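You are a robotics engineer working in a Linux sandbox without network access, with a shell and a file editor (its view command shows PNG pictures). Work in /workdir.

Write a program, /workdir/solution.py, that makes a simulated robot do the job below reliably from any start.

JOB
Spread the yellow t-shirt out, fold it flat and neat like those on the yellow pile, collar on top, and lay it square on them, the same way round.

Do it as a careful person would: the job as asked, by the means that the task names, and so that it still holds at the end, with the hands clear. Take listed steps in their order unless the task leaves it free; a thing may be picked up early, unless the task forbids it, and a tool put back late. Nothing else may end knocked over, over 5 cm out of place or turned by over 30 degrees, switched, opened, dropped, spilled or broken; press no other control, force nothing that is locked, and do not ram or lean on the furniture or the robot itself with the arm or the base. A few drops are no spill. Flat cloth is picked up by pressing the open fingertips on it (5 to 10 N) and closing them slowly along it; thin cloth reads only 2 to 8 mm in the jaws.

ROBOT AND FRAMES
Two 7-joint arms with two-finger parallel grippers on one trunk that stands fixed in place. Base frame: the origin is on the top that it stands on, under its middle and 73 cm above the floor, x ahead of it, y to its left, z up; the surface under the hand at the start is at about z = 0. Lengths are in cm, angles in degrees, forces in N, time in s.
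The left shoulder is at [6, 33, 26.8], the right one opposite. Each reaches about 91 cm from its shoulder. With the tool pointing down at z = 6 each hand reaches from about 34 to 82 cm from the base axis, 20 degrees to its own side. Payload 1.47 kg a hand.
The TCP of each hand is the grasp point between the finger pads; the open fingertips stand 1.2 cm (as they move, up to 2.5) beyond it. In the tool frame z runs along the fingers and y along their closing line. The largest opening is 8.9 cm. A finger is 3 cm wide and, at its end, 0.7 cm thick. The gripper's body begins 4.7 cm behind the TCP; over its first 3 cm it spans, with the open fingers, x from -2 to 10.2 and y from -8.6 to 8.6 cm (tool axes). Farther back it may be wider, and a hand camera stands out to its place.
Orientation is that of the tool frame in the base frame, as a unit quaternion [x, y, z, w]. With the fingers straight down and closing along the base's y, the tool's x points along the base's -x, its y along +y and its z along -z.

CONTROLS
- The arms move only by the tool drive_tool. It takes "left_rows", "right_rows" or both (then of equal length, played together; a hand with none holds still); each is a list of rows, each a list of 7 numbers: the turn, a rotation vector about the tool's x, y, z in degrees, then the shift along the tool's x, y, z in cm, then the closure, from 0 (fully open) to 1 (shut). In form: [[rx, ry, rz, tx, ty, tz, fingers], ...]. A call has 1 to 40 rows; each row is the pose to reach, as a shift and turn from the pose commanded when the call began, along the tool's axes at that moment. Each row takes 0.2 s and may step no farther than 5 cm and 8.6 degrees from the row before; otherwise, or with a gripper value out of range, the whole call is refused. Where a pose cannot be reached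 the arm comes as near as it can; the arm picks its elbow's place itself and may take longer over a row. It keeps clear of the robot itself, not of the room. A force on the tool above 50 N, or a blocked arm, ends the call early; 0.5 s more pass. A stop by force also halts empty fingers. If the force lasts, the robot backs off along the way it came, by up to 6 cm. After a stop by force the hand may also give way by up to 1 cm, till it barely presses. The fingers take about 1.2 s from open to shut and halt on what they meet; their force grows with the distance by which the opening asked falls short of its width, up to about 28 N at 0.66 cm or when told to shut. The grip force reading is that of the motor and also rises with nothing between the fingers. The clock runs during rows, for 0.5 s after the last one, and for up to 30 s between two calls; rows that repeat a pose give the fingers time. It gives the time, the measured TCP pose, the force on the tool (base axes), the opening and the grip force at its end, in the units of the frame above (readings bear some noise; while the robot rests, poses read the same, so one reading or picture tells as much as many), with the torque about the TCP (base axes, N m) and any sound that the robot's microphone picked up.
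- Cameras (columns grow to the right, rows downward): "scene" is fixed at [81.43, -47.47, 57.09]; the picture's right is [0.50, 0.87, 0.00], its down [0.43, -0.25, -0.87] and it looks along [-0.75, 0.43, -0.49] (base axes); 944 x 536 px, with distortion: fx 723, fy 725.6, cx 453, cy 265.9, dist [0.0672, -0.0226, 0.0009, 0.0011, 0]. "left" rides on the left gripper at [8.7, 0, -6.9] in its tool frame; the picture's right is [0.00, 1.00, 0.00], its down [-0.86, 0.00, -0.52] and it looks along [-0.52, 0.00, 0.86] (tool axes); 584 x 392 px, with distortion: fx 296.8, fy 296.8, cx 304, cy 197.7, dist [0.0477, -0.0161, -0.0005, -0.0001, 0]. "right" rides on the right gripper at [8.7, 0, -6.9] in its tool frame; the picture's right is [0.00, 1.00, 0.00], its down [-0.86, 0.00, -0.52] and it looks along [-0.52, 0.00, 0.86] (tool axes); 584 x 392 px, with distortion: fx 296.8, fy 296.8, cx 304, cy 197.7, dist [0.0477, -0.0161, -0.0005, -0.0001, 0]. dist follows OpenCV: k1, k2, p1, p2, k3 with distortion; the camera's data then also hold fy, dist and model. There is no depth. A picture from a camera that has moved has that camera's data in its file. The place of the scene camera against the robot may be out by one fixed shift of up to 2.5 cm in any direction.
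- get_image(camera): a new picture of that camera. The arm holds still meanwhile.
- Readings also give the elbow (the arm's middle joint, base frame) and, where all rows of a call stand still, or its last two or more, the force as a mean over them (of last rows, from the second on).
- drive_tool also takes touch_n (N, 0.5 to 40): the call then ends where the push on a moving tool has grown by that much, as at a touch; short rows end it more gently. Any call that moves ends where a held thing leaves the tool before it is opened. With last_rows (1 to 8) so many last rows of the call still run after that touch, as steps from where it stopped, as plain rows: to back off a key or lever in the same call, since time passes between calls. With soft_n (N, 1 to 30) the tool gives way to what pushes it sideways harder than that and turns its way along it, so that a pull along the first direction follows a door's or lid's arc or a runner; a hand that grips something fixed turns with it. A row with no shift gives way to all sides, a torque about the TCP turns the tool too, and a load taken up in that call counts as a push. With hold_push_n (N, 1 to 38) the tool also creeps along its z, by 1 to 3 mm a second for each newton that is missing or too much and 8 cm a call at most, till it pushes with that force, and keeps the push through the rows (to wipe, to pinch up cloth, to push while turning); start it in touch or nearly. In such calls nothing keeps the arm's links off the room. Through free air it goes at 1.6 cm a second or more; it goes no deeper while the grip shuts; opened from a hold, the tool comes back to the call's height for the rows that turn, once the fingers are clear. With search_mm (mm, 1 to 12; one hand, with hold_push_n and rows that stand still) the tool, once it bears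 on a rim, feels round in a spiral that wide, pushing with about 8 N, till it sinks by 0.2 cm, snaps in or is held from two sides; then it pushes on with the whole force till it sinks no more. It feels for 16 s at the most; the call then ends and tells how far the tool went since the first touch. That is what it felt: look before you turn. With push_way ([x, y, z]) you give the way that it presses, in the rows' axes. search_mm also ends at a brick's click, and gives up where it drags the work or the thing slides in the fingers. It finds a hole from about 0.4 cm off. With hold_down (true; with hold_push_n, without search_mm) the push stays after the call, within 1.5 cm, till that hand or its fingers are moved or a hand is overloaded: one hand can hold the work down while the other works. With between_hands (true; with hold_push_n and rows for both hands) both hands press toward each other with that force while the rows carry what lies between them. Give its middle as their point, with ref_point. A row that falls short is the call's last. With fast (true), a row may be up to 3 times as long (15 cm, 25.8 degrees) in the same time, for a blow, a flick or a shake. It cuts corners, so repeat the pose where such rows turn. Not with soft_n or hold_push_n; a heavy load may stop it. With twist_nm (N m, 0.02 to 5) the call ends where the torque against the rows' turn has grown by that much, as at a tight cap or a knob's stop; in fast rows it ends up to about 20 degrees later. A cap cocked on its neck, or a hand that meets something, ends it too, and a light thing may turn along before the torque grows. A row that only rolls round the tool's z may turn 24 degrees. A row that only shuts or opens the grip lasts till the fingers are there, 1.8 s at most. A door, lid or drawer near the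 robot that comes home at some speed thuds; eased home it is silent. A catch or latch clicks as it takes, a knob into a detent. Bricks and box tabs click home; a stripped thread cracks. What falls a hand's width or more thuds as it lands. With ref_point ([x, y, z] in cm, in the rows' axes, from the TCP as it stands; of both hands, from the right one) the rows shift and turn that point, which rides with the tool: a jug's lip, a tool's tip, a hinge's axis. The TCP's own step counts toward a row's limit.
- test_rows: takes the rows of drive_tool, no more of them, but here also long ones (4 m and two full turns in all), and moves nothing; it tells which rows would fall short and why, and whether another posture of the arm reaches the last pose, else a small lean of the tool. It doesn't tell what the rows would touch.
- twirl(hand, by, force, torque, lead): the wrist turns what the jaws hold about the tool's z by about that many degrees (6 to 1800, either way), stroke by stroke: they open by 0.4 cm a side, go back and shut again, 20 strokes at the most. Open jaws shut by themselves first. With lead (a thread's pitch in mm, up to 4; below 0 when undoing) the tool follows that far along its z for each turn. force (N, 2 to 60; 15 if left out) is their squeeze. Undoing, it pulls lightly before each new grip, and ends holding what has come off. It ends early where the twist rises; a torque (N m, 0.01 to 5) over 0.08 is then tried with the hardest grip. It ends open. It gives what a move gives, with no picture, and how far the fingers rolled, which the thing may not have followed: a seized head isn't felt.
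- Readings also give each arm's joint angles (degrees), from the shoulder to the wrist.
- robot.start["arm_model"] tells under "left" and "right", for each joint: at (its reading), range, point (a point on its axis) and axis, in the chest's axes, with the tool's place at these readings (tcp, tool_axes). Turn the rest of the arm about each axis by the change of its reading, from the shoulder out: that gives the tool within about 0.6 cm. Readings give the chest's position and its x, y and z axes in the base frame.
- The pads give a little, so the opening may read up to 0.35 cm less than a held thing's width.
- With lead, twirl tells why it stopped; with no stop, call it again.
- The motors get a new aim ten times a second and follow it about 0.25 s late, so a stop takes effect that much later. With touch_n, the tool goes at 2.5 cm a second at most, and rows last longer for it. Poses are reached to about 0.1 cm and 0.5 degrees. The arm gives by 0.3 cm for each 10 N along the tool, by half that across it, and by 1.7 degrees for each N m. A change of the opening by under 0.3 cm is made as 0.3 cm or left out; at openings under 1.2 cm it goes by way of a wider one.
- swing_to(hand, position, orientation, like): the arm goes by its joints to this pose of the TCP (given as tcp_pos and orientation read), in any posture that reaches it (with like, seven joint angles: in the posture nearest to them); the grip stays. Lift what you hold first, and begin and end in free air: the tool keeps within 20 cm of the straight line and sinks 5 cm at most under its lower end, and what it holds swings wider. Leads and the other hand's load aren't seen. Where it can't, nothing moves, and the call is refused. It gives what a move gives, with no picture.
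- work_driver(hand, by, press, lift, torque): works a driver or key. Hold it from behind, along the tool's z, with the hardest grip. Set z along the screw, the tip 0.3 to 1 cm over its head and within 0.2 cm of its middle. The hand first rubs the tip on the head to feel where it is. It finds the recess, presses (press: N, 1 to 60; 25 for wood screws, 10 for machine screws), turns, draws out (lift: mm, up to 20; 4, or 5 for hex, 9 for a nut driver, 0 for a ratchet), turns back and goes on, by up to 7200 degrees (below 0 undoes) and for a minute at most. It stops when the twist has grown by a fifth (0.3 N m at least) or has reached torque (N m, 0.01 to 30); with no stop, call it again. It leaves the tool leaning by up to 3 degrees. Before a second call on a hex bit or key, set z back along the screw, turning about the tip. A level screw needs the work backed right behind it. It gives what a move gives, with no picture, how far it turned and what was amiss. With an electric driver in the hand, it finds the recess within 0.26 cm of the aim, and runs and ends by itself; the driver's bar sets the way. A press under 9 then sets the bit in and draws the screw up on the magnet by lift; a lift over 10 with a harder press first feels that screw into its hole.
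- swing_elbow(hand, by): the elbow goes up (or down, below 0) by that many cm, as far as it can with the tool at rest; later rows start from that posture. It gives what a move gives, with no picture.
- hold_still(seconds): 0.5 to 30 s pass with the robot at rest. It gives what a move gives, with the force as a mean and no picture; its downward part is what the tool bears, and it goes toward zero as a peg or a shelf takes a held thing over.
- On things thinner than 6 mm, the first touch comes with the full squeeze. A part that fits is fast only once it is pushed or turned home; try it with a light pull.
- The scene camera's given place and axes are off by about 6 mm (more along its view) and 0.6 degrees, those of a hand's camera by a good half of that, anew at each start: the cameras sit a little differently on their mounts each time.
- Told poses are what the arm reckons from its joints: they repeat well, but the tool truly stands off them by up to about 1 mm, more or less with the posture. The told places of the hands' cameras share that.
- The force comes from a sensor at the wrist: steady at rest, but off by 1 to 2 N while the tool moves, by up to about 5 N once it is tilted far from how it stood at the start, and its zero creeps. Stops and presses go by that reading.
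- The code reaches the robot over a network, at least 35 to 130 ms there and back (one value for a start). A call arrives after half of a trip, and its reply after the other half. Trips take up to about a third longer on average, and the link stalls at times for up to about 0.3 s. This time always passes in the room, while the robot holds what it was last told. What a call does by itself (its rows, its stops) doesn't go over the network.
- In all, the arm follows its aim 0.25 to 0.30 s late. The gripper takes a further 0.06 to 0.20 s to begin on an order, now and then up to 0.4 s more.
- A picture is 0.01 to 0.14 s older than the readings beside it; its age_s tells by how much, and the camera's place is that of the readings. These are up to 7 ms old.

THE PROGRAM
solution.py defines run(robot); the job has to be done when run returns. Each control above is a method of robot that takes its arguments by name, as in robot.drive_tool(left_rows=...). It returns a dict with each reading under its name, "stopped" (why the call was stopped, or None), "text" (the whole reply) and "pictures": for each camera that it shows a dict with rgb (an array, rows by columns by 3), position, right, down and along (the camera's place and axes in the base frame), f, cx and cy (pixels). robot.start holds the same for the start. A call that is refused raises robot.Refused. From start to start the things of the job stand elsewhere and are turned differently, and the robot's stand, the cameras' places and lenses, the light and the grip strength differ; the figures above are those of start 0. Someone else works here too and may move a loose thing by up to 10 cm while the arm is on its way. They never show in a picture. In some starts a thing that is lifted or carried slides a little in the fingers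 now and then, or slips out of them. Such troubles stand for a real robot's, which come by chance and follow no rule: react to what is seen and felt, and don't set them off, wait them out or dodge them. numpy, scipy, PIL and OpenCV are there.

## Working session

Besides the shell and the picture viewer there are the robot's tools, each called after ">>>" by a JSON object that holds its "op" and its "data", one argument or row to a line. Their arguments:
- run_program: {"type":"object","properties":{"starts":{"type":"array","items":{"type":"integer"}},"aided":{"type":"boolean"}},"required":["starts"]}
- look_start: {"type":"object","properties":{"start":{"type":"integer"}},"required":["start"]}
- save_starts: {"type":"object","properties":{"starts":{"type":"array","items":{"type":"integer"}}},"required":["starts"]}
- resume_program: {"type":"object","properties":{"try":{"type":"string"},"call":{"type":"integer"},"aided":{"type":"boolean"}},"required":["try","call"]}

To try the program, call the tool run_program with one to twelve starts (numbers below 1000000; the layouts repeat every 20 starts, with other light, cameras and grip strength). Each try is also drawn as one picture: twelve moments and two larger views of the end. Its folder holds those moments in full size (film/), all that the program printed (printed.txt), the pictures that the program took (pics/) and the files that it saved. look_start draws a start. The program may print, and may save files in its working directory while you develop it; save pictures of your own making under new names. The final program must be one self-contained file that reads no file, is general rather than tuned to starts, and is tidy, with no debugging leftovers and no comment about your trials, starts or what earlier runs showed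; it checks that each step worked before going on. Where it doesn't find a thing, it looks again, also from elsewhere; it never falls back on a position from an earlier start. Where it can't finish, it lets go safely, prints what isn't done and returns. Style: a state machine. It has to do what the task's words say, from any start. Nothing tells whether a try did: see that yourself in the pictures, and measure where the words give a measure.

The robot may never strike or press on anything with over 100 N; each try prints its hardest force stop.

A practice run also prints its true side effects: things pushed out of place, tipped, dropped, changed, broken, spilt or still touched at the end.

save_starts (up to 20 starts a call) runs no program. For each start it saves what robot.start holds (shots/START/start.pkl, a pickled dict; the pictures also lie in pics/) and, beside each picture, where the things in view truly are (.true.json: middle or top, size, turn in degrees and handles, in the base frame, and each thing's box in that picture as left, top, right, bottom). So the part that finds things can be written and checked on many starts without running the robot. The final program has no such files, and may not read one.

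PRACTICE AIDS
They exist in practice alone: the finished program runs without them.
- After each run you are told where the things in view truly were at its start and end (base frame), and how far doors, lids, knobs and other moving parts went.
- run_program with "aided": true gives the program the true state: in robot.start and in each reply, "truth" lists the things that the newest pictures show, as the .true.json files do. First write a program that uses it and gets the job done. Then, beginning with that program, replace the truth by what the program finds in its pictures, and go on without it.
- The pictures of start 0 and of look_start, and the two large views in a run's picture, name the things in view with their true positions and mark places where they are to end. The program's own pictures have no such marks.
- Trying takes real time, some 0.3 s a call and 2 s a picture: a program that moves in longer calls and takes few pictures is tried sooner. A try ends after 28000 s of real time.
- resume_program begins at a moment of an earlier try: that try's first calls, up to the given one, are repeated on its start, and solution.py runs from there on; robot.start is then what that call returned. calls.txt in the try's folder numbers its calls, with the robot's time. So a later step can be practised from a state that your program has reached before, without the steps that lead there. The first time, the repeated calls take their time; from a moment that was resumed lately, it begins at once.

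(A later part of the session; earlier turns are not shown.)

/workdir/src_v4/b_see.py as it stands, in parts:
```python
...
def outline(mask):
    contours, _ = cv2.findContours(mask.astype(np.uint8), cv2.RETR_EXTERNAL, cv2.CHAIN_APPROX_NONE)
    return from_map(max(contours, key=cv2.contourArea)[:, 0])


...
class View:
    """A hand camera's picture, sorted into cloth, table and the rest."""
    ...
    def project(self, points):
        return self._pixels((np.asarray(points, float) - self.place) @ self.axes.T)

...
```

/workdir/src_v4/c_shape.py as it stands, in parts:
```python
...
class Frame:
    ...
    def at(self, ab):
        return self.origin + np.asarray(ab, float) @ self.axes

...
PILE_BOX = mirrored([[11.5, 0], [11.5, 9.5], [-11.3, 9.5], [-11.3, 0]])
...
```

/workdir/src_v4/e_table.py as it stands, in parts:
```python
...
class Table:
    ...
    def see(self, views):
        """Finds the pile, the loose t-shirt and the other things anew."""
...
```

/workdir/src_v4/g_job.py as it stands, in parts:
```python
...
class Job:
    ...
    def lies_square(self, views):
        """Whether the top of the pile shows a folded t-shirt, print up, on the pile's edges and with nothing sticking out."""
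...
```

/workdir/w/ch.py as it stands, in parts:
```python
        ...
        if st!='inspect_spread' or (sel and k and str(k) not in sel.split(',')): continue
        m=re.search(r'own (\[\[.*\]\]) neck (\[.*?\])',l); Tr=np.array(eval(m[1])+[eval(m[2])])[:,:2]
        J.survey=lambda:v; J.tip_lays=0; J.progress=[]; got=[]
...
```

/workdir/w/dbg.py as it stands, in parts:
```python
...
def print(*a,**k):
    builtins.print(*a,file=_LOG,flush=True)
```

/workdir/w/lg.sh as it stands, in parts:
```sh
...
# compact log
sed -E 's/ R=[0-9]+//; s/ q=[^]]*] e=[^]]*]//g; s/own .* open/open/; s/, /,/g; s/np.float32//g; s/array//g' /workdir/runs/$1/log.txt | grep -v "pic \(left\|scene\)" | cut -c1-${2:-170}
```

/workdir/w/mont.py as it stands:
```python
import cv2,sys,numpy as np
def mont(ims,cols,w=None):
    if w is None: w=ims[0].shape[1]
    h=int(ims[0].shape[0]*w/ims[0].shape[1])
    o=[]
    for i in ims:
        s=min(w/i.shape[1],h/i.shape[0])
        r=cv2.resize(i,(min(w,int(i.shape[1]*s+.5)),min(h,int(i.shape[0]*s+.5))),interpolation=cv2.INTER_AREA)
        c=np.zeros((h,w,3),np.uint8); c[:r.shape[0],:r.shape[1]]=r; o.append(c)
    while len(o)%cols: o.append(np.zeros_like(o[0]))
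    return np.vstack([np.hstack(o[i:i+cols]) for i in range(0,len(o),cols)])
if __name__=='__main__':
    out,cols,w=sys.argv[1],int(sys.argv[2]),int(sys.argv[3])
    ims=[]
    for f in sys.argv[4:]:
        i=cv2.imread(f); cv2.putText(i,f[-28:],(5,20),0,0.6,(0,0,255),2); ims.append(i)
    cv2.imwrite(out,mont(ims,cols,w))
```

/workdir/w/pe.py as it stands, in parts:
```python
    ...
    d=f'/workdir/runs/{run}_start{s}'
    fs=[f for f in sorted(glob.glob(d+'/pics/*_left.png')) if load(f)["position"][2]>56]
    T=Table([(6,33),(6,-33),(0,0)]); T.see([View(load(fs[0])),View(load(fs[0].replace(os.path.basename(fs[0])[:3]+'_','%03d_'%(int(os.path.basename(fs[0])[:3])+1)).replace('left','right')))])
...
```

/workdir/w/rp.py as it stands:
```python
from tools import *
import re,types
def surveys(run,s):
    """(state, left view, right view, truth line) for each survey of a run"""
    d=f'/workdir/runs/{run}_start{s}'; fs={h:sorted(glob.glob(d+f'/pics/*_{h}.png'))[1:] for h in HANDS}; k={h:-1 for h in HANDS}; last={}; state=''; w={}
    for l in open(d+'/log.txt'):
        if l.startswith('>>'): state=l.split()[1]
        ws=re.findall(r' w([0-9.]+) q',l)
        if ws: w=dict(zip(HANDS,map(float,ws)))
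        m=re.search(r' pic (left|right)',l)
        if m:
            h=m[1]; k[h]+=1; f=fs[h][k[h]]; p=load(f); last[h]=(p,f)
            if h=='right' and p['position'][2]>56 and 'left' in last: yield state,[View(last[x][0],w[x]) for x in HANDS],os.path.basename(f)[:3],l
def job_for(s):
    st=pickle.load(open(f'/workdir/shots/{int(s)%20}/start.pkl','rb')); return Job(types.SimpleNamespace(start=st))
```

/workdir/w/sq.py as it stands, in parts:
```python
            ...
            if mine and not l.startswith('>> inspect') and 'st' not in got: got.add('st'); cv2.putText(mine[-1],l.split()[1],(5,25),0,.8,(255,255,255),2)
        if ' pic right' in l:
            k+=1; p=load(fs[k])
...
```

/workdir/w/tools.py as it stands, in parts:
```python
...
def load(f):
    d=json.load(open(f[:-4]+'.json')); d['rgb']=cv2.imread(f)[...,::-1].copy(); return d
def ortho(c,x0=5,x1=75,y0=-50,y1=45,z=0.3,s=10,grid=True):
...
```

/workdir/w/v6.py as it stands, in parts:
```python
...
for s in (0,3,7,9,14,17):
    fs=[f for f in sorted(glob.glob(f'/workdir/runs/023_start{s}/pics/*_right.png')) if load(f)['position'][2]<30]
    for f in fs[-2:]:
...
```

View /workdir/w/m.png

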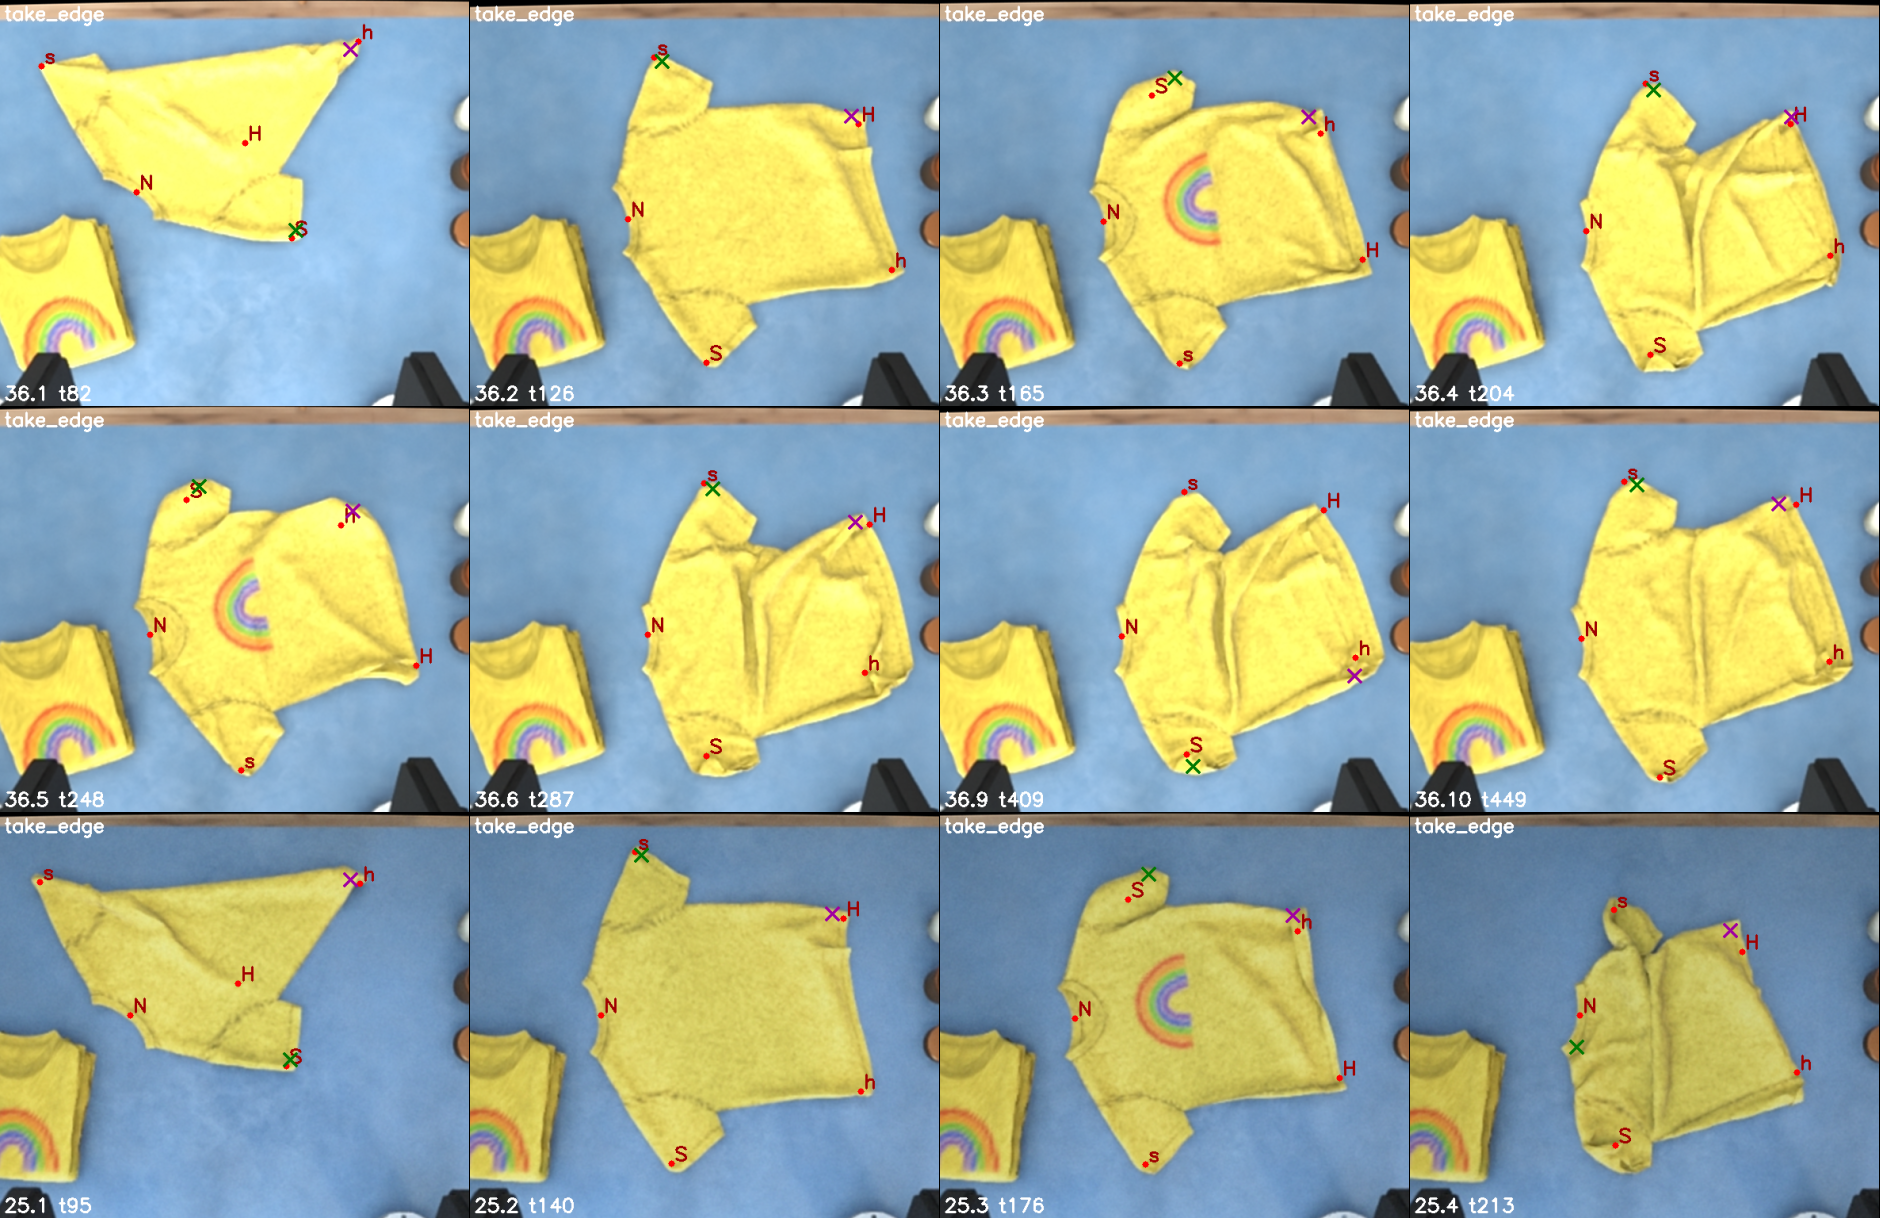

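```bash
cd /workdir/w; cat > zz.py <<'E'
from rp import *
# zz.py RUN cols start:i,j : contrast-enhanced zoom of surveys
run=sys.argv[1]; ims=[]; R=float(os.environ.get('R',28)); off=eval(os.environ.get('OFF','(0,0)')); W=int(os.environ.get('W',470)); K=W/2/R
for a in sys.argv[3:]:
    s,_,sel=a.partition(':'); sel=[int(i) for i in sel.split(',')]
    d=f'/workdir/runs/{run}_start{s}'; fs=sorted(glob.glob(d+'/pics/*_right.png'))[1:]; k=-1; i=-1
    for l in open(d+'/log.txt'):
        if ' pic right' not in l: continue
        k+=1
        if json.load(open(fs[k][:-4]+'.json'))['position'][2]<56: continue
        i+=1
        if i not in sel: continue
        m=re.search(r'own (\[\[.*\]\]) neck (\[.*?\])',l); T=np.array(eval(m[1])+[eval(m[2])]) if m else np.zeros((0,3))
        c=(T[:4,:2].mean(0) if m else np.array([42,-12.]))+off
        im=ortho(View(load(fs[k])),c[0]-R,c[0]+R,c[1]-R,c[1]+R,.3,K,False)
        g=im.astype(np.float32); b=cv2.GaussianBlur(g,(0,0),K*.22); im=np.clip(b+1.6*(b-cv2.GaussianBlur(g,(0,0),K*1.5))-25,0,255).astype(np.uint8)
        for j,p in enumerate(T):
            q=(int((c[1]+R-p[1])*K),int((c[0]+R-p[0])*K)); cv2.circle(im,q,3,(0,0,255),-1); cv2.putText(im,'HhSsN'[j]+'%.1f'%p[2],(q[0]+4,q[1]-4),0,.5,(0,0,160),2)
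        cv2.putText(im,f'{s}.{i}',(5,20),0,.7,(255,255,255),2); ims.append(im)
cv2.imwrite('m.png',mont(ims,int(sys.argv[2]),W))
E
R=21 OFF='(2,-8)' python3 zz.py 026 4 22:2 25:2 26:2 30:2 36:2 38:2 39:2 21:2 24:2 28:2 32:2 33:3
```

```text
(no output)
```

View /workdir/w/m.png

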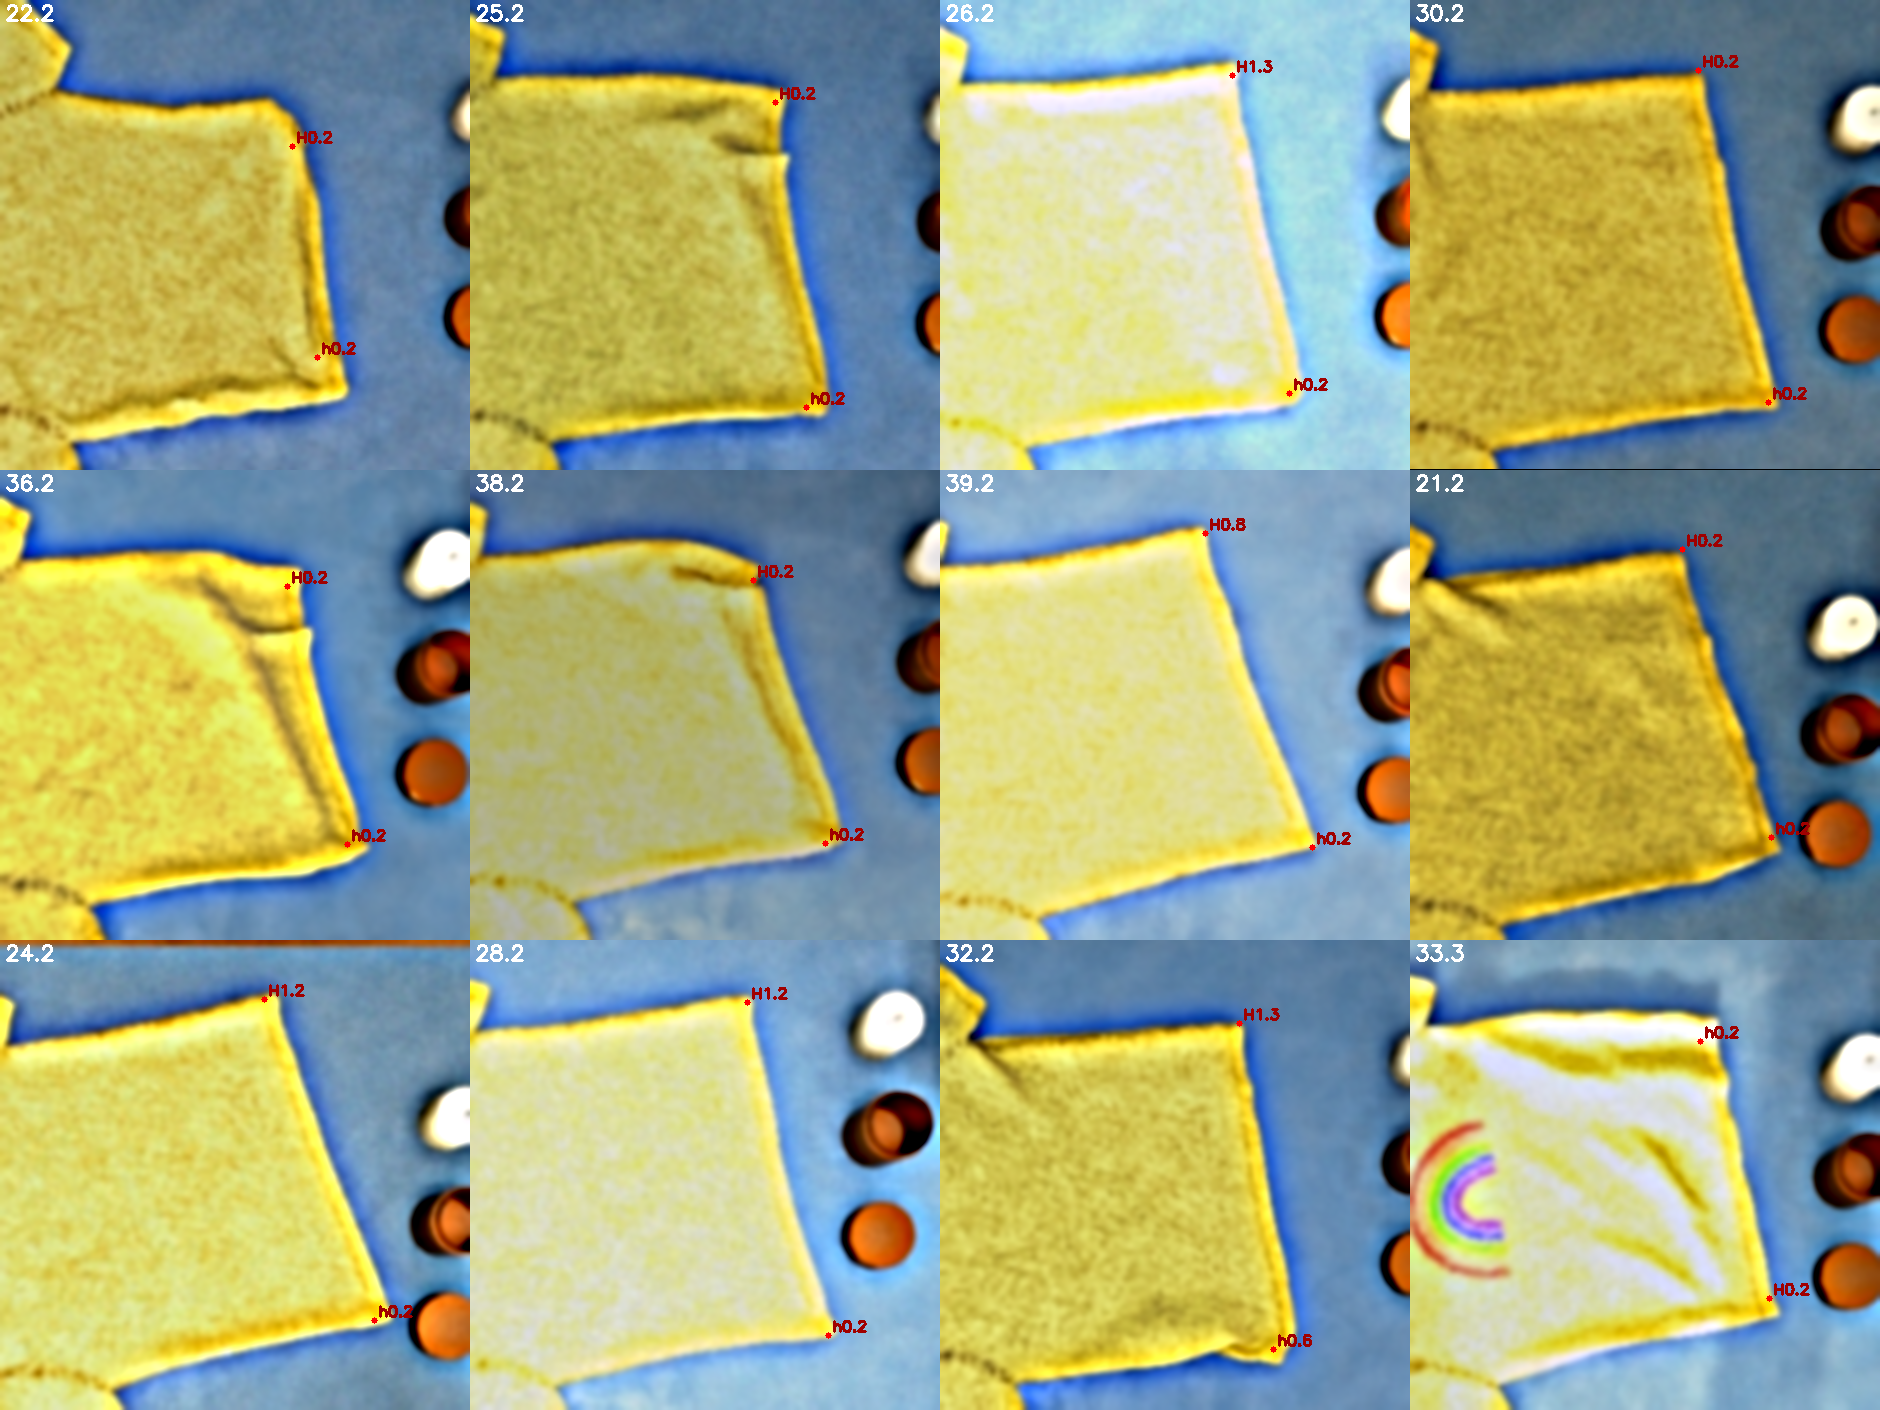

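```bash
cd /workdir/w; cat > td.py <<'E'
import sys,re,numpy as np
np.set_printoptions(precision=1,suppress=True,linewidth=200)
# true corner distances minus nominal: farside nearside hem sleeves diag(farhem) diag(nearhem) ; 
for a in sys.argv[2:]:
    s,_,sel=a.partition(':'); st=''; i=-1
    for l in open(f'/workdir/runs/{sys.argv[1]}_start{s}/log.txt'):
        if l.startswith('>>'): st=l.split()[1]
        if ' pic right' in l and st.startswith('inspect'):
            i+=1; m=re.search(r'own (\[\[.*\]\]) neck (\[.*?\]) open ([\d.]+) top ([\d.]+)',l)
            if not m or st!='inspect_spread' or (sel and str(i) not in sel.split(',')) or float(m[3])<.8: continue
            T=np.array(eval(m[1])+[eval(m[2])]); H=sorted(T[:2],key=lambda p:-p[0]); S=sorted(T[2:4],key=lambda p:-p[0]); d=lambda p,q:np.linalg.norm((p-q)[:2])
            print(f'{s}.{i} open {m[3]} top {m[4]}',np.array([d(H[0],S[0])-33.7,d(H[1],S[1])-33.7,d(*H)-32.3,d(*S)-50.2,d(H[0],S[1])-52.5,d(H[1],S[0])-52.5,d(H[0],T[4])-45.4,d(H[1],T[4])-45.4]),'z',np.array([H[0][2],H[1][2],S[0][2],S[1][2]]))
E
echo 'far near hem sleeves diagFarHem diagNearHem N-farH N-nearH'; python3 td.py 026 22:2,3,4,5,6 25:2,3 26:2,3,4 30 36:2,3 38:2,3 39 21 24 28:2,3,4 32 33; grep -n 'SLEEVE_RISE =' ../src_*/g_job.py; grep -n -A18 'def lay_out' ../src_v1/g_job.py
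```

```text
far near hem sleeves diagFarHem diagNearHem N-farH N-nearH
22.2 open 0.87 top 2.6 [ -3.2   0.2 -13.4  -1.7  -8.1  -8.6  -7.5  -5.8] z [0.2 0.2 0.1 0.3]
22.3 open 0.93 top 2.2 [-4.3  1.4 -5.1 -6.4 -1.9 -8.8 -3.2 -3.6] z [0.2 1.4 0.1 1.1]
22.4 open 0.91 top 3.4 [-5.4 -0.5 -3.6 -4.6 -6.1 -4.2 -5.6 -2.3] z [0.4 0.9 0.1 1.4]
22.5 open 0.96 top 1.9 [-0.8 -1.2 -2.8 -3.3 -2.4 -3.5 -1.  -1.8] z [0.2 0.6 0.1 1.3]
22.6 open 0.96 top 2.6 [-2.1  1.  -4.3 -3.  -2.4 -4.3 -2.5 -1.6] z [1.2 0.6 0.1 1.1]
25.2 open 0.93 top 2.4 [ 0.8 -1.7 -5.  -0.8 -5.3 -0.6 -4.3 -2.7] z [0.2 0.2 0.7 0.7]
25.3 open 0.87 top 3.5 [-6.5 -0.1 -8.2 -8.4 -8.6 -8.9 -7.7 -2.6] z [0.3 0.5 0.1 1. ]
26.2 open 0.94 top 2.3 [-0.6 -0.2 -3.4 -0.8 -2.9 -1.4 -3.8 -2.5] z [1.3 0.2 0.9 0.6]
26.3 open 0.95 top 2.3 [ 0.4 -0.1 -3.6 -0.6 -2.9 -0.7 -3.  -1.8] z [1.  0.9 0.6 0.7]
26.4 open 0.93 top 3.2 [-1.7 -0.2 -2.9 -4.9 -1.9 -5.1 -1.8 -1.9] z [0.3 1.6 0.2 1. ]
30.2 open 0.93 top 2.1 [-1.1  0.5 -2.1 -1.2 -2.7 -0.4 -3.6 -1.2] z [0.2 0.2 1.1 0.9]
30.3 open 0.89 top 3.1 [-2.6 -0.5 -3.7 -1.4 -4.7 -1.9 -5.6 -2.6] z [0.2 0.9 0.2 0.6]
30.4 open 0.96 top 2.0 [-0.4 -0.1 -2.6 -3.6 -1.9 -3.  -1.6 -1.6] z [0.2 0.6 0.1 0.9]
36.2 open 0.91 top 2.6 [ 0.2 -0.9 -8.7 -1.3 -7.8 -2.2 -6.  -2.9] z [0.2 0.2 0.8 1. ]
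36.3 open 0.86 top 3.2 [ -6.4  -0.5 -11.3  -7.8  -9.9 -10.4  -8.4  -4.1] z [0.2 0.4 0.1 1.1]
38.2 open 0.91 top 2.8 [ 0.9 -1.1 -7.9 -0.9 -7.9 -0.8 -6.2 -2.6] z [0.2 0.2 0.9 0.8]
38.3 open 0.92 top 2.3 [-0.5  0.1 -7.8 -1.2 -6.6 -2.2 -5.8 -2.6] z [0.2 0.2 0.9 1. ]
39.2 open 0.93 top 1.8 [-1.6  0.6 -2.6 -1.4 -3.6 -0.6 -3.9 -0.7] z [0.8 0.2 1.  0.3]
39.3 open 0.96 top 2.1 [ 0.2  0.3 -5.3 -1.8 -2.4 -3.4 -1.7 -2.2] z [0.5 0.4 0.4 0.8]
39.4 open 0.96 top 2.2 [-1.2 -0.2 -2.6 -2.2 -2.3 -2.5 -1.9 -1.3] z [0.2 0.9 0.1 1.1]
21.2 open 0.92 top 2.2 [-2.3  1.1 -5.4 -1.7 -4.2 -3.  -4.9 -2.4] z [0.2 0.2 1.4 0.4]
21.3 open 0.96 top 2.0 [-1.3  1.  -4.9 -3.5 -2.3 -4.6 -2.2 -1.8] z [0.2 1.2 0.1 1. ]
21.4 open 0.95 top 2.8 [-4.   1.  -2.4 -4.4 -1.7 -5.2 -2.2 -1.2] z [0.2 0.7 0.1 1.1]
24.2 open 0.93 top 1.4 [-1.2  0.3 -2.  -0.5 -3.2  0.3 -4.2 -1.3] z [1.2 0.2 0.9 0.5]
24.3 open 0.95 top 2.4 [ 0.7 -0.1 -1.6 -0.6 -1.2 -0.2 -1.8 -1.7] z [0.6 0.3 0.2 1. ]
24.4 open 0.89 top 3.2 [ -4.   -2.8  -1.9 -10.   -5.2  -7.2  -2.7  -2.6] z [0.2 0.6 0.1 1.8]
28.2 open 0.93 top 2.2 [-2.4 -0.3 -1.6 -3.1 -3.4 -1.9 -3.5 -1. ] z [1.2 0.2 0.6 0.2]
28.3 open 0.94 top 2.5 [-2.1  0.5 -2.4 -2.8 -1.9 -3.1 -2.7 -1.8] z [0.2 1.1 0.4 0.9]
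28.4 open 0.89 top 3.1 [-4.2  0.6 -3.  -5.6 -2.7 -6.  -5.  -4.3] z [0.2 0.6 0.1 0.9]
32.2 open 0.92 top 1.9 [-1.8 -1.4 -3.  -1.9 -3.6 -2.5 -3.9 -2.9] z [1.3 0.6 0.8 0.6]
32.3 open 0.92 top 2.6 [-3.1 -0.3 -4.4 -5.2 -3.7 -5.8 -2.9 -2.2] z [0.5 0.7 0.1 1.2]
32.4 open 0.86 top 3.8 [-8.1 -1.7 -2.8 -8.5 -5.4 -9.  -6.5 -4.4] z [0.7 0.5 0.2 0.7]
32.5 open 0.96 top 2.5 [-0.6 -3.9 -3.3 -6.3 -6.5 -3.4 -1.6 -2.4] z [0.4 1.  0.1 1.5]
32.6 open 0.94 top 2.9 [-5.9  0.2 -3.6 -6.8 -3.1 -8.3 -3.2 -2.1] z [0.5 0.5 0.1 1.5]
33.3 open 0.94 top 1.8 [ 1.1  1.1 -8.5 -1.3 -5.5 -2.1 -4.6 -2.2] z [0.2 0.2 1.1 0.5]
33.4 open 0.93 top 2.5 [-4.6  0.2 -5.7 -6.7 -3.2 -9.3 -2.6 -2.5] z [0.5 0.4 0.1 1.3]
33.5 open 0.91 top 3.2 [-2.8 -1.9 -5.2 -4.2 -6.9 -3.8 -4.  -2.3] z [0.2 0.2 0.1 2.2]
33.6 open 0.94 top 2.6 [-3.3  0.5 -5.9 -5.2 -3.3 -7.3 -2.3 -2.1] z [0.2 0.5 0.1 1.3]
../src_v1/g_job.py:409:SLEEVE_RISE = 4.0
../src_v2/g_job.py:409:SLEEVE_RISE = 4.0
../src_v3/g_job.py:12:SLEEVE_RISE = 5.0
../src_v4/g_job.py:12:SLEEVE_RISE = 5.0
243:    def lay_out(self):
244-        """Lets the t-shirt hang from the held edge and draws it onto the table, toward the robot."""
245-        hands = self.hands
246-        goals, yaws, most = self.held_edge
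247-        line = Frame((goals["left"] + goals["right"]) / 2, heading(goals["left"] - goals["right"]) - 90)
248-        way = Frame(line.origin, line.angle - np.degrees(np.arctan(SLEEVE_RISE / most)))
249-
250-        def edge(ahead, z, span, rise=SLEEVE_RISE):
251-            level = np.sqrt(span ** 2 - rise ** 2)
252-            return {h: hands.reach(h, way.at([ahead, SIDE[h] * level / 2]), z + SIDE[h] * rise / 2, yaws[h]) for h in HANDS}
253-
254-        hands.follow([{h: hands.raised(h, 9) for h in HANDS}, edge(30, 49, min(hands.span() - 0.5, most)), 1])
255-        hands.check_hold()
256-        span = hands.stretch(most)
257-        down = {h: hands.reach(h, line.at([0, SIDE[h] * span / 2]), 1.6, yaws[h]) for h in HANDS}
258-        hands.follow([edge(47, 46, span), 4, edge(7, 7, span), down], step=4.2)
259-        hands.check_hold()
260-        hands.brush_off(line.angle + 165, 0.8, 3.5)
261-        self.lays += 1
```

```bash
cd /workdir/w; cat > fp.py <<'E'
from rp import *
# fp.py RUN starts : the overlook picture of the pile, with the verdict
run=sys.argv[1]; ims=[]; R=17; W=int(os.environ.get('W',400)); K=W/2/R
for s in sys.argv[2:]:
    d=f'/workdir/runs/{run}_start{s}'; J=job_for(s); T=J.table
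    fl=sorted(glob.glob(d+'/pics/*_left.png'))[1:]; fr=sorted(glob.glob(d+'/pics/*_right.png'))[1:]
    T.see([View(load(fl[0])),View(load(fr[0]))]); pile=T.pile; c=pile.origin
    for f in fl[1:]:
        j=json.load(open(f[:-4]+'.json'))
        if abs(j['position'][2]-62)<1 and np.hypot(j['position'][0]-max(c[0],32),j['position'][1]-c[1])<1.5:
            v=View(load(f)); ok=J.lies_square([v]); top=J.shape
            im=ortho(v,c[0]-R,c[0]+R,c[1]-R,c[1]+R,5.5,K,False); P=lambda p:np.c_[(c[1]+R-p[:,1])*K,(c[0]+R-p[:,0])*K].astype(np.int32)
            cv2.polylines(im,[P(pile.at(PILE_BOX))],True,(0,100,0),1)
            if top is not None and os.environ.get('O'): cv2.polylines(im,[P(outline(top.mask))],True,(0,0,255),1)
            cv2.putText(im,f'{s} {ok}',(5,20),0,.7,(0,0,255),2); ims.append(im)
cv2.imwrite('m.png',mont(ims,int(os.environ.get('C',4)),W))
E
O=1 W=460 python3 fp.py 026 30 39 21 24 33 32 22 26; grep -h 'pic right' ../runs/026_start*/log.txt | tail -1 >/dev/null
```

```text
(no output)
```

View /workdir/w/m.png

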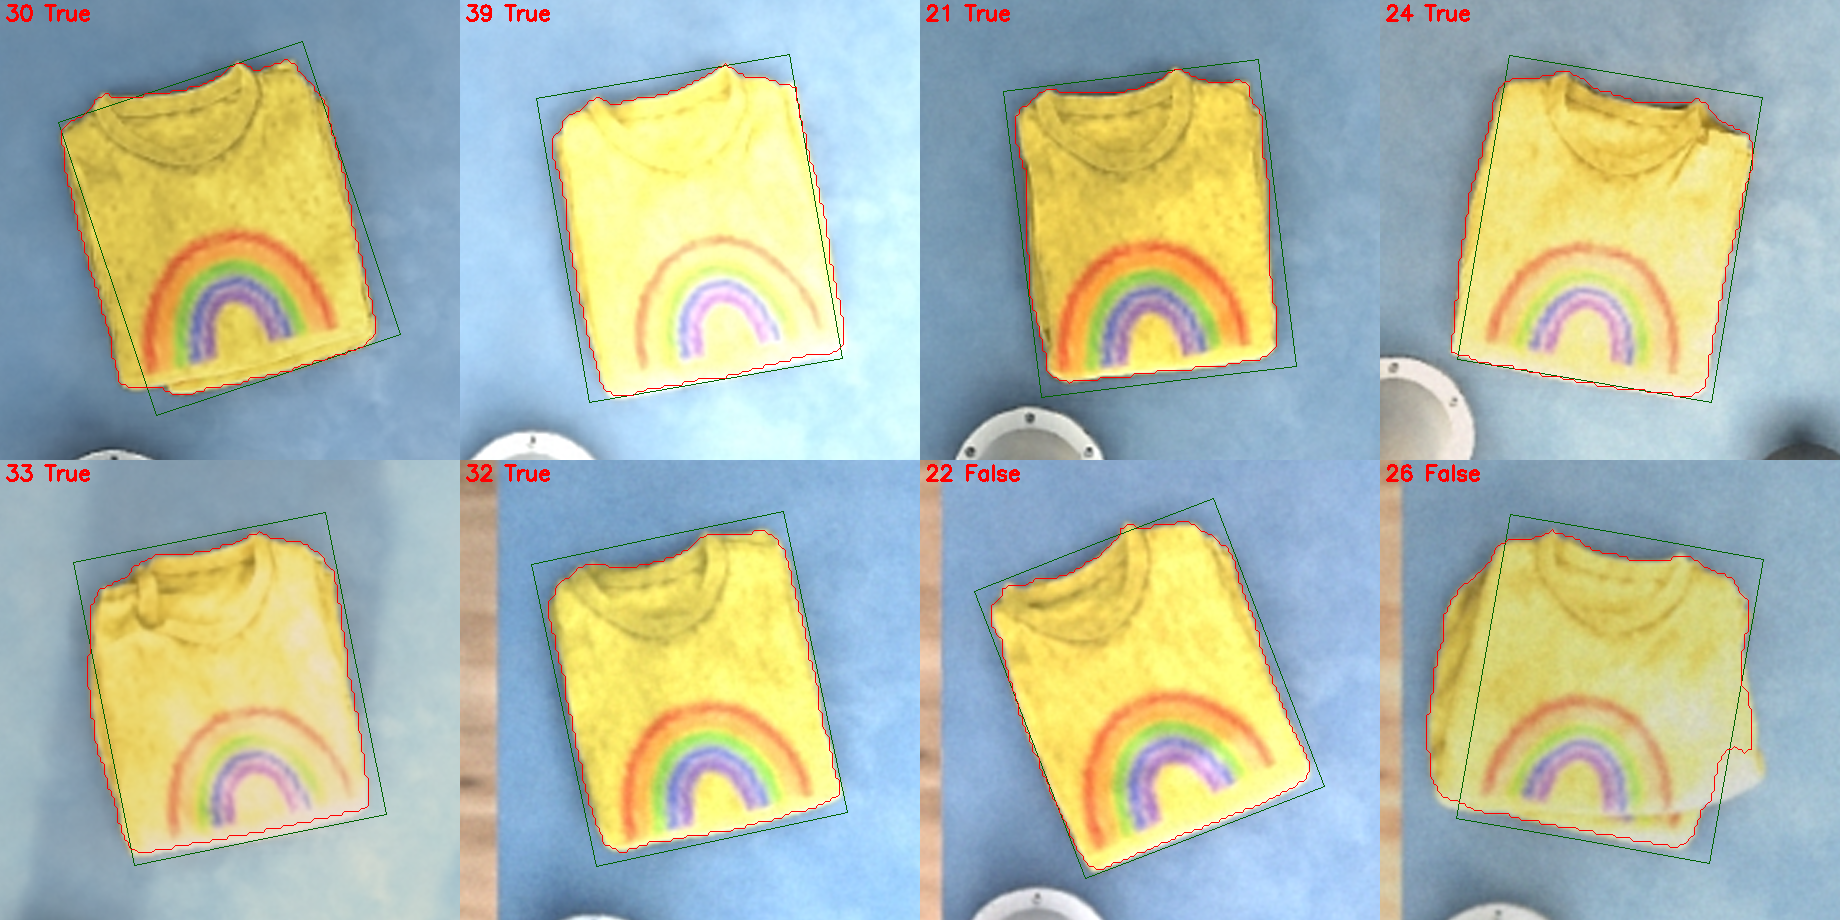

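```bash
cd /workdir/w; cat > co.py <<'E'
import sys,re,numpy as np
np.set_printoptions(precision=1,suppress=True,linewidth=200)
# true neck in the fitted frames, stage by stage
for s in sys.argv[2:]:
    st='';N=None;out=[];last=None
    for l in open(f'/workdir/runs/{sys.argv[1]}_start{s}/log.txt'):
        if l.startswith('>>'):
            st=l.split()[1]
            if st=='fold_sides' and last: out.append(last)
        m=re.search(r'neck (\[.*?\])',l)
        if m: N=np.array(eval(m[1]))[:2]
        m=re.search(r'fit \[ *(\S+) +(\S+?) *\] (-?\d+)',l)
        if m and N is not None:
            a=np.radians(float(m[3])); d=N-[float(m[1]),float(m[2])]; v=f"{st[8:]} {d@[np.cos(a),np.sin(a)]:.1f},{d@[-np.sin(a),np.cos(a)]:+.1f}"
            if st=='inspect_spread':
                k=re.search(r'miss (\[\[.*?\]\])',l); last=v+' '+(k[1].replace(' ','') if k else '')
            else: out.append(v)
    print(s,*out,sep=' | ')
E
python3 co.py 026 30 39 21 24 33 32 22 26 28;  python3 co.py 023 0 1 3 4 7 9 11 14 17; python3 co.py 024 3 7 14 15; cd ..; awk '/^>> stack/{p=1} /^>> inspect_pile/{p=0} p' runs/026_start26/log.txt | sed -E 's/ q=\[[^]]*\] e=\[[^]]*\]//g; s/R=[0-9]+//' | cut -c1-200
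```

```text
30 | spread 19.9,-0.7 [[0.3,0.4],[0.7,0.5]] | strip 19.7,-0.0 | strip 19.7,+0.1 | packet 10.0,+0.4 | pile 8.9,+0.1
39 | spread 20.0,+0.2 [[0.4,0.6],[1.2,1.2]] | strip 20.2,+0.8 | strip 20.5,+0.3 | packet 9.8,+0.7 | pile 9.7,+0.7
21 | spread 19.4,-0.7 [[0.8,1.0],[3.4,1.4]] | strip 19.7,-0.6 | strip 20.1,-0.7 | packet 10.2,+1.5 | pile 10.0,+1.8
24 | spread 20.5,+0.4 [[2.3,1.4],[3.8,1.6]] | strip 20.6,+0.9 | strip 20.4,-0.9 | packet 9.3,+0.7 | pile 10.3,+0.5
33 | spread 20.1,-0.4 [[0.8,1.3],[4.0,1.4]] | strip 20.4,-0.2 | strip 20.2,-0.4 | packet 10.5,+0.6 | pile 10.6,+0.4
32 | spread 19.5,-1.4 [[1.4,1.5],[4.8,1.9]] | strip 20.8,-0.7 | strip 19.7,-0.9 | packet 9.2,+1.6 | pile 9.8,+2.1
22 | spread 20.0,-0.6 [[0.3,1.4],[0.9,1.8]] | strip 20.1,-1.3 | strip 19.8,-1.7 | packet 9.8,+1.4 | pile 10.6,+1.9
26 | spread 19.7,-0.3 [[0.5,1.0],[3.4,0.6]] | strip 20.1,+0.6 | strip 20.4,-0.1 | packet 9.7,+0.2 | pile 9.3,-0.0
28 | spread 20.2,+0.1 [[0.5,2.6],[1.0,4.9]] | strip 20.2,+0.0 | strip 20.4,-0.9 | packet 9.9,+1.0 | packet 9.7,+1.2
0 | spread 19.7,+0.7  | strip 19.8,-0.2 | strip 20.3,-0.7 | packet 9.5,+0.4 | pile 9.6,+0.7
1 | spread 20.3,-0.9  | strip 20.5,-0.1 | strip 19.9,-1.8 | packet 7.6,+1.8 | spread 20.4,+0.7 
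3 | spread 19.5,+0.6  | strip 19.8,+0.3 | strip 20.0,+0.1 | packet 9.7,+0.6 | pile 10.0,+0.9
4 | spread 20.1,-0.3  | strip 20.3,-1.3 | strip 20.4,-1.8 | packet 10.3,+1.5 | pile 10.3,+0.9
7 | spread 19.8,-0.6  | strip 20.2,-1.7 | strip 20.0,-1.4 | packet 9.3,+0.9 | pile 9.2,+0.9
9 | spread 20.3,-1.9  | strip 20.8,-3.4 | strip 18.8,-4.5 | packet 9.0,+3.8 | pile 10.2,+3.5
11 | spread 19.0,-0.5  | strip 19.2,-0.1 | strip 19.7,-0.2 | packet 10.1,+1.3 | pile 9.9,+1.3
14 | spread 19.6,-0.7  | strip 20.1,+0.3 | strip 20.0,+0.2 | packet 9.7,-1.0 | pile 8.6,+0.6
17 | spread 20.4,+1.0  | strip 20.1,+0.6 | strip 20.8,-0.0 | packet 5.9,+0.0 | pile 8.3,-0.1
3 | spread 18.9,+1.5  | strip 19.6,+1.4 | strip 19.8,+1.3 | packet 9.8,-1.4 | pile 9.9,-1.1
7 | spread 19.2,-2.0  | strip 19.9,-1.2 | strip 19.9,-1.2 | packet 9.4,+1.8 | pile 9.1,+2.4
14 | spread 20.1,+1.1  | strip 20.2,+1.7 | strip 19.8,+1.8 | packet 9.1,-1.5 | pile 9.3,-0.4
15 | spread 19.6,+0.1  | strip 19.7,+0.3 | strip 20.0,+0.2 | packet 10.1,-0.9 | pile 10.0,-0.4
>> stack t=315
  #128 drive6 t=321.2  |l [61.47, -2.58, 15.21] F[0.1, 0.3, 0.0] w4.51 |r [60.48, -16.24, 15.22] F[0.5, -0.2, -1.0] w4.47
  #129 swing0 t=323.4  |l [61.42, -2.54, 15.19] F[0.0, 0.1, -0.2] w4.51 |r [60.49, -16.24, 15.23] F[0.6, -0.2, -0.8] w4.47
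  #130 swing0 t=324.8  |l [61.43, -2.54, 15.2] F[0.0, 0.2, 0.0] w4.51 |r [60.5, -16.22, 15.21] F[0.5, -0.3, -1.0] w4.47
  #131 drive2 t=326.7  |l [61.38, -2.53, 6.02] F[0.0, 0.3, 0.2] w4.51 |r [60.13, -16.2, 6.13] F[0.7, -0.3, -0.8] w4.47
  #132 drive3 t=327.9  |l [61.43, -2.66, 2.79] F[-0.9, 0.6, 4.8] w4.56 |r [60.21, -16.01, 2.81] F[-0.8, -0.7, 4.5] w4.51
  #133 drive4 t=329.9  |l [60.14, -2.49, 3.1] F[1.7, -0.3, 7.0] w1.36 |r [58.99, -15.78, 3.09] F[2.8, -0.6, 7.6] w1.36
  #134 drive1 t=331.6  |l [60.12, -2.53, 3.22] F[-0.5, 0.2, 9.1] w0.63 |r [58.95, -15.74, 3.18] F[0.3, -0.6, 9.4] w0.53
  #135 drive13 t=334.9  |l [46.17, 0.18, 26.74] F[0.0, 0.0, -0.8] w0.44 |r [43.85, -13.35, 26.8] F[0.7, -0.3, -1.4] w0.36
  #136 drive21 t=339.7  |l [24.05, 32.51, 25.99] F[0.0, -0.2, -0.5] w0.44 |r [21.63, 18.75, 25.94] F[1.1, 0.0, -2.9] w0.32
  #137 drive18 t=344.0  |l [39.84, 29.71, 8.65] F[-0.5, -0.2, 0.4] w0.44 |r [37.44, 15.76, 8.65] F[0.7, 0.0, -2.5] w0.32
  #138 drive1 t=345.4  |l [39.89, 29.73, 8.96] F[0.1, 0.0, 0.0] w3.04 |r [37.43, 15.78, 8.95] F[0.9, 0.0, -2.7] w3.04
  #139 drive9 t=348.6  |l [43.78, 29.01, 12.11] F[-0.1, 0.3, 0.0] w3.04 |r [41.29, 15.02, 12.09] F[0.4, -0.2, -0.3] w3.04
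  #140 drive2 t=349.7  |l [43.09, 29.17, 17.72] F[0.0, 0.1, 0.1] w3.04 |r [40.69, 15.17, 17.69] F[0.3, -0.2, -0.4] w3.04
>> pat_flat t=350
  #141 drive7 t=352.5  |l [37.49, 17.36, 18.5] F[0.2, 0.5, -0.1] w2.44 |r [35.82, -52.02, 37.2] F[0.4, -0.4, -0.1] w8.88
  #142 swing0 t=354.7  |l [37.5, 17.35, 18.51] F[0.3, 0.3, 0.0] w2.44 |r [35.8, -52.08, 37.22] F[0.5, -0.2, -0.1] w8.88
  #143 drive4 t=356.2  |l [37.45, 17.34, 9.48] F[-0.1, 0.4, 0.0] w2.44 |r [35.78, -52.07, 37.24] F[0.3, -0.3, 0.0] w8.88
  #144 drive2 t=357.7  |l [37.48, 17.39, 7.28] F[-0.2, 0.4, 0.5] w2.44 |r [35.78, -52.08, 37.23] F[0.4, -0.2, -0.2] w8.88
  #145 drive5 t=359.3  |l [29.17, 18.09, 9.54] F[-0.1, 0.2, 0.4] w2.44 |r [35.79, -52.05, 37.23] F[0.4, -0.1, -0.2] w8.88
  #146 drive2 t=361.2  |l [29.21, 17.92, 7.46] F[-0.3, 0.2, 3.4] w2.44 |r [35.78, -52.05, 37.23] F[0.4, -0.1, -0.1] w8.88 stopped in row 2 (left hand): the force on the tool changed by as much as was 
  #147 drive5 t=363.7  |l [20.88, 19.81, 9.51] F[0.0, 0.3, 0.2] w2.44 |r [35.79, -52.05, 37.23] F[0.2, 0.0, 0.0] w8.88
  #148 drive2 t=365.2  |l [20.93, 19.77, 7.36] F[-0.1, 0.5, 2.9] w2.44 |r [35.79, -52.04, 37.23] F[0.3, -0.2, 0.0] w8.88
  #149 drive5 t=367.0  |l [21.85, 25.74, 9.45] F[0.5, 0.3, 0.2] w2.44 |r [35.79, -52.05, 37.23] F[0.5, -0.1, -0.3] w8.88
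  #150 drive2 t=368.5  |l [22.02, 25.64, 7.29] F[0.3, 0.0, 1.9] w2.39 |r [35.79, -52.05, 37.23] F[0.4, -0.3, -0.2] w8.88
  #151 drive5 t=370.2  |l [22.98, 31.59, 9.46] F[0.0, 0.3, 0.4] w2.44 |r [35.8, -52.03, 37.23] F[0.5, -0.2, -0.3] w8.88
  #152 drive2 t=372.0  |l [23.09, 31.65, 7.72] F[-0.3, 0.4, 2.7] w2.44 |r [35.79, -52.05, 37.23] F[0.5, -0.2, -0.2] w8.88 stopped in row 2 (left hand): the force on the tool changed by as much as was 
  #153 drive5 t=373.6  |l [31.24, 30.49, 9.4] F[0.2, 0.1, 0.6] w2.39 |r [35.77, -52.07, 37.23] F[0.3, -0.2, -0.4] w8.88
  #154 drive2 t=375.2  |l [31.43, 30.39, 8.04] F[-0.2, 0.4, 3.7] w2.39 |r [35.79, -52.05, 37.23] F[0.4, -0.2, -0.5] w8.88 stopped in row 2 (left hand): the force on the tool changed by as much as was 
  #155 drive5 t=377.1  |l [39.32, 28.29, 9.44] F[0.0, 0.2, 0.1] w2.44 |r [35.79, -52.05, 37.23] F[0.3, -0.2, -0.3] w8.88
  #156 drive2 t=378.6  |l [39.46, 28.21, 7.28] F[0.0, 0.0, 0.5] w2.39 |r [35.79, -52.04, 37.23] F[0.5, 0.0, -0.2] w8.88
  #157 drive3 t=379.9  |l [39.41, 28.15, 18.04] F[0.0, 0.1, 0.0] w2.44 |r [35.79, -52.04, 37.23] F[0.4, -0.1, -0.4] w8.88
```

```bash
cd /workdir/w; python3 - <<'E'
from tools import *
ims=[]
for s in (26,30,39,21,24,33,32,22):
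    f=sorted(glob.glob(f'/workdir/runs/026_start{s}/pics/*_scene.png'))[1]; v=View(load(f)); 
    import re
    l=[l for l in open(f'/workdir/runs/026_start{s}/log.txt') if l.startswith('== area')][0]; m=re.search(r'pile \[ *(\S+) +(\S+?) *\]',l)
    u=v.project([float(m[1]),float(m[2]),4]); im=cv2.resize(cv2.getRectSubPix(cv2.imread(f),(240,140),tuple(map(float,u))),None,fx=2.5,fy=2.5,interpolation=cv2.INTER_CUBIC); cv2.putText(im,str(s),(5,25),0,.8,(0,0,255),2); ims.append(im)
cv2.imwrite('m.png',mont(ims,3,600))
E
```

```text
(no output)
```

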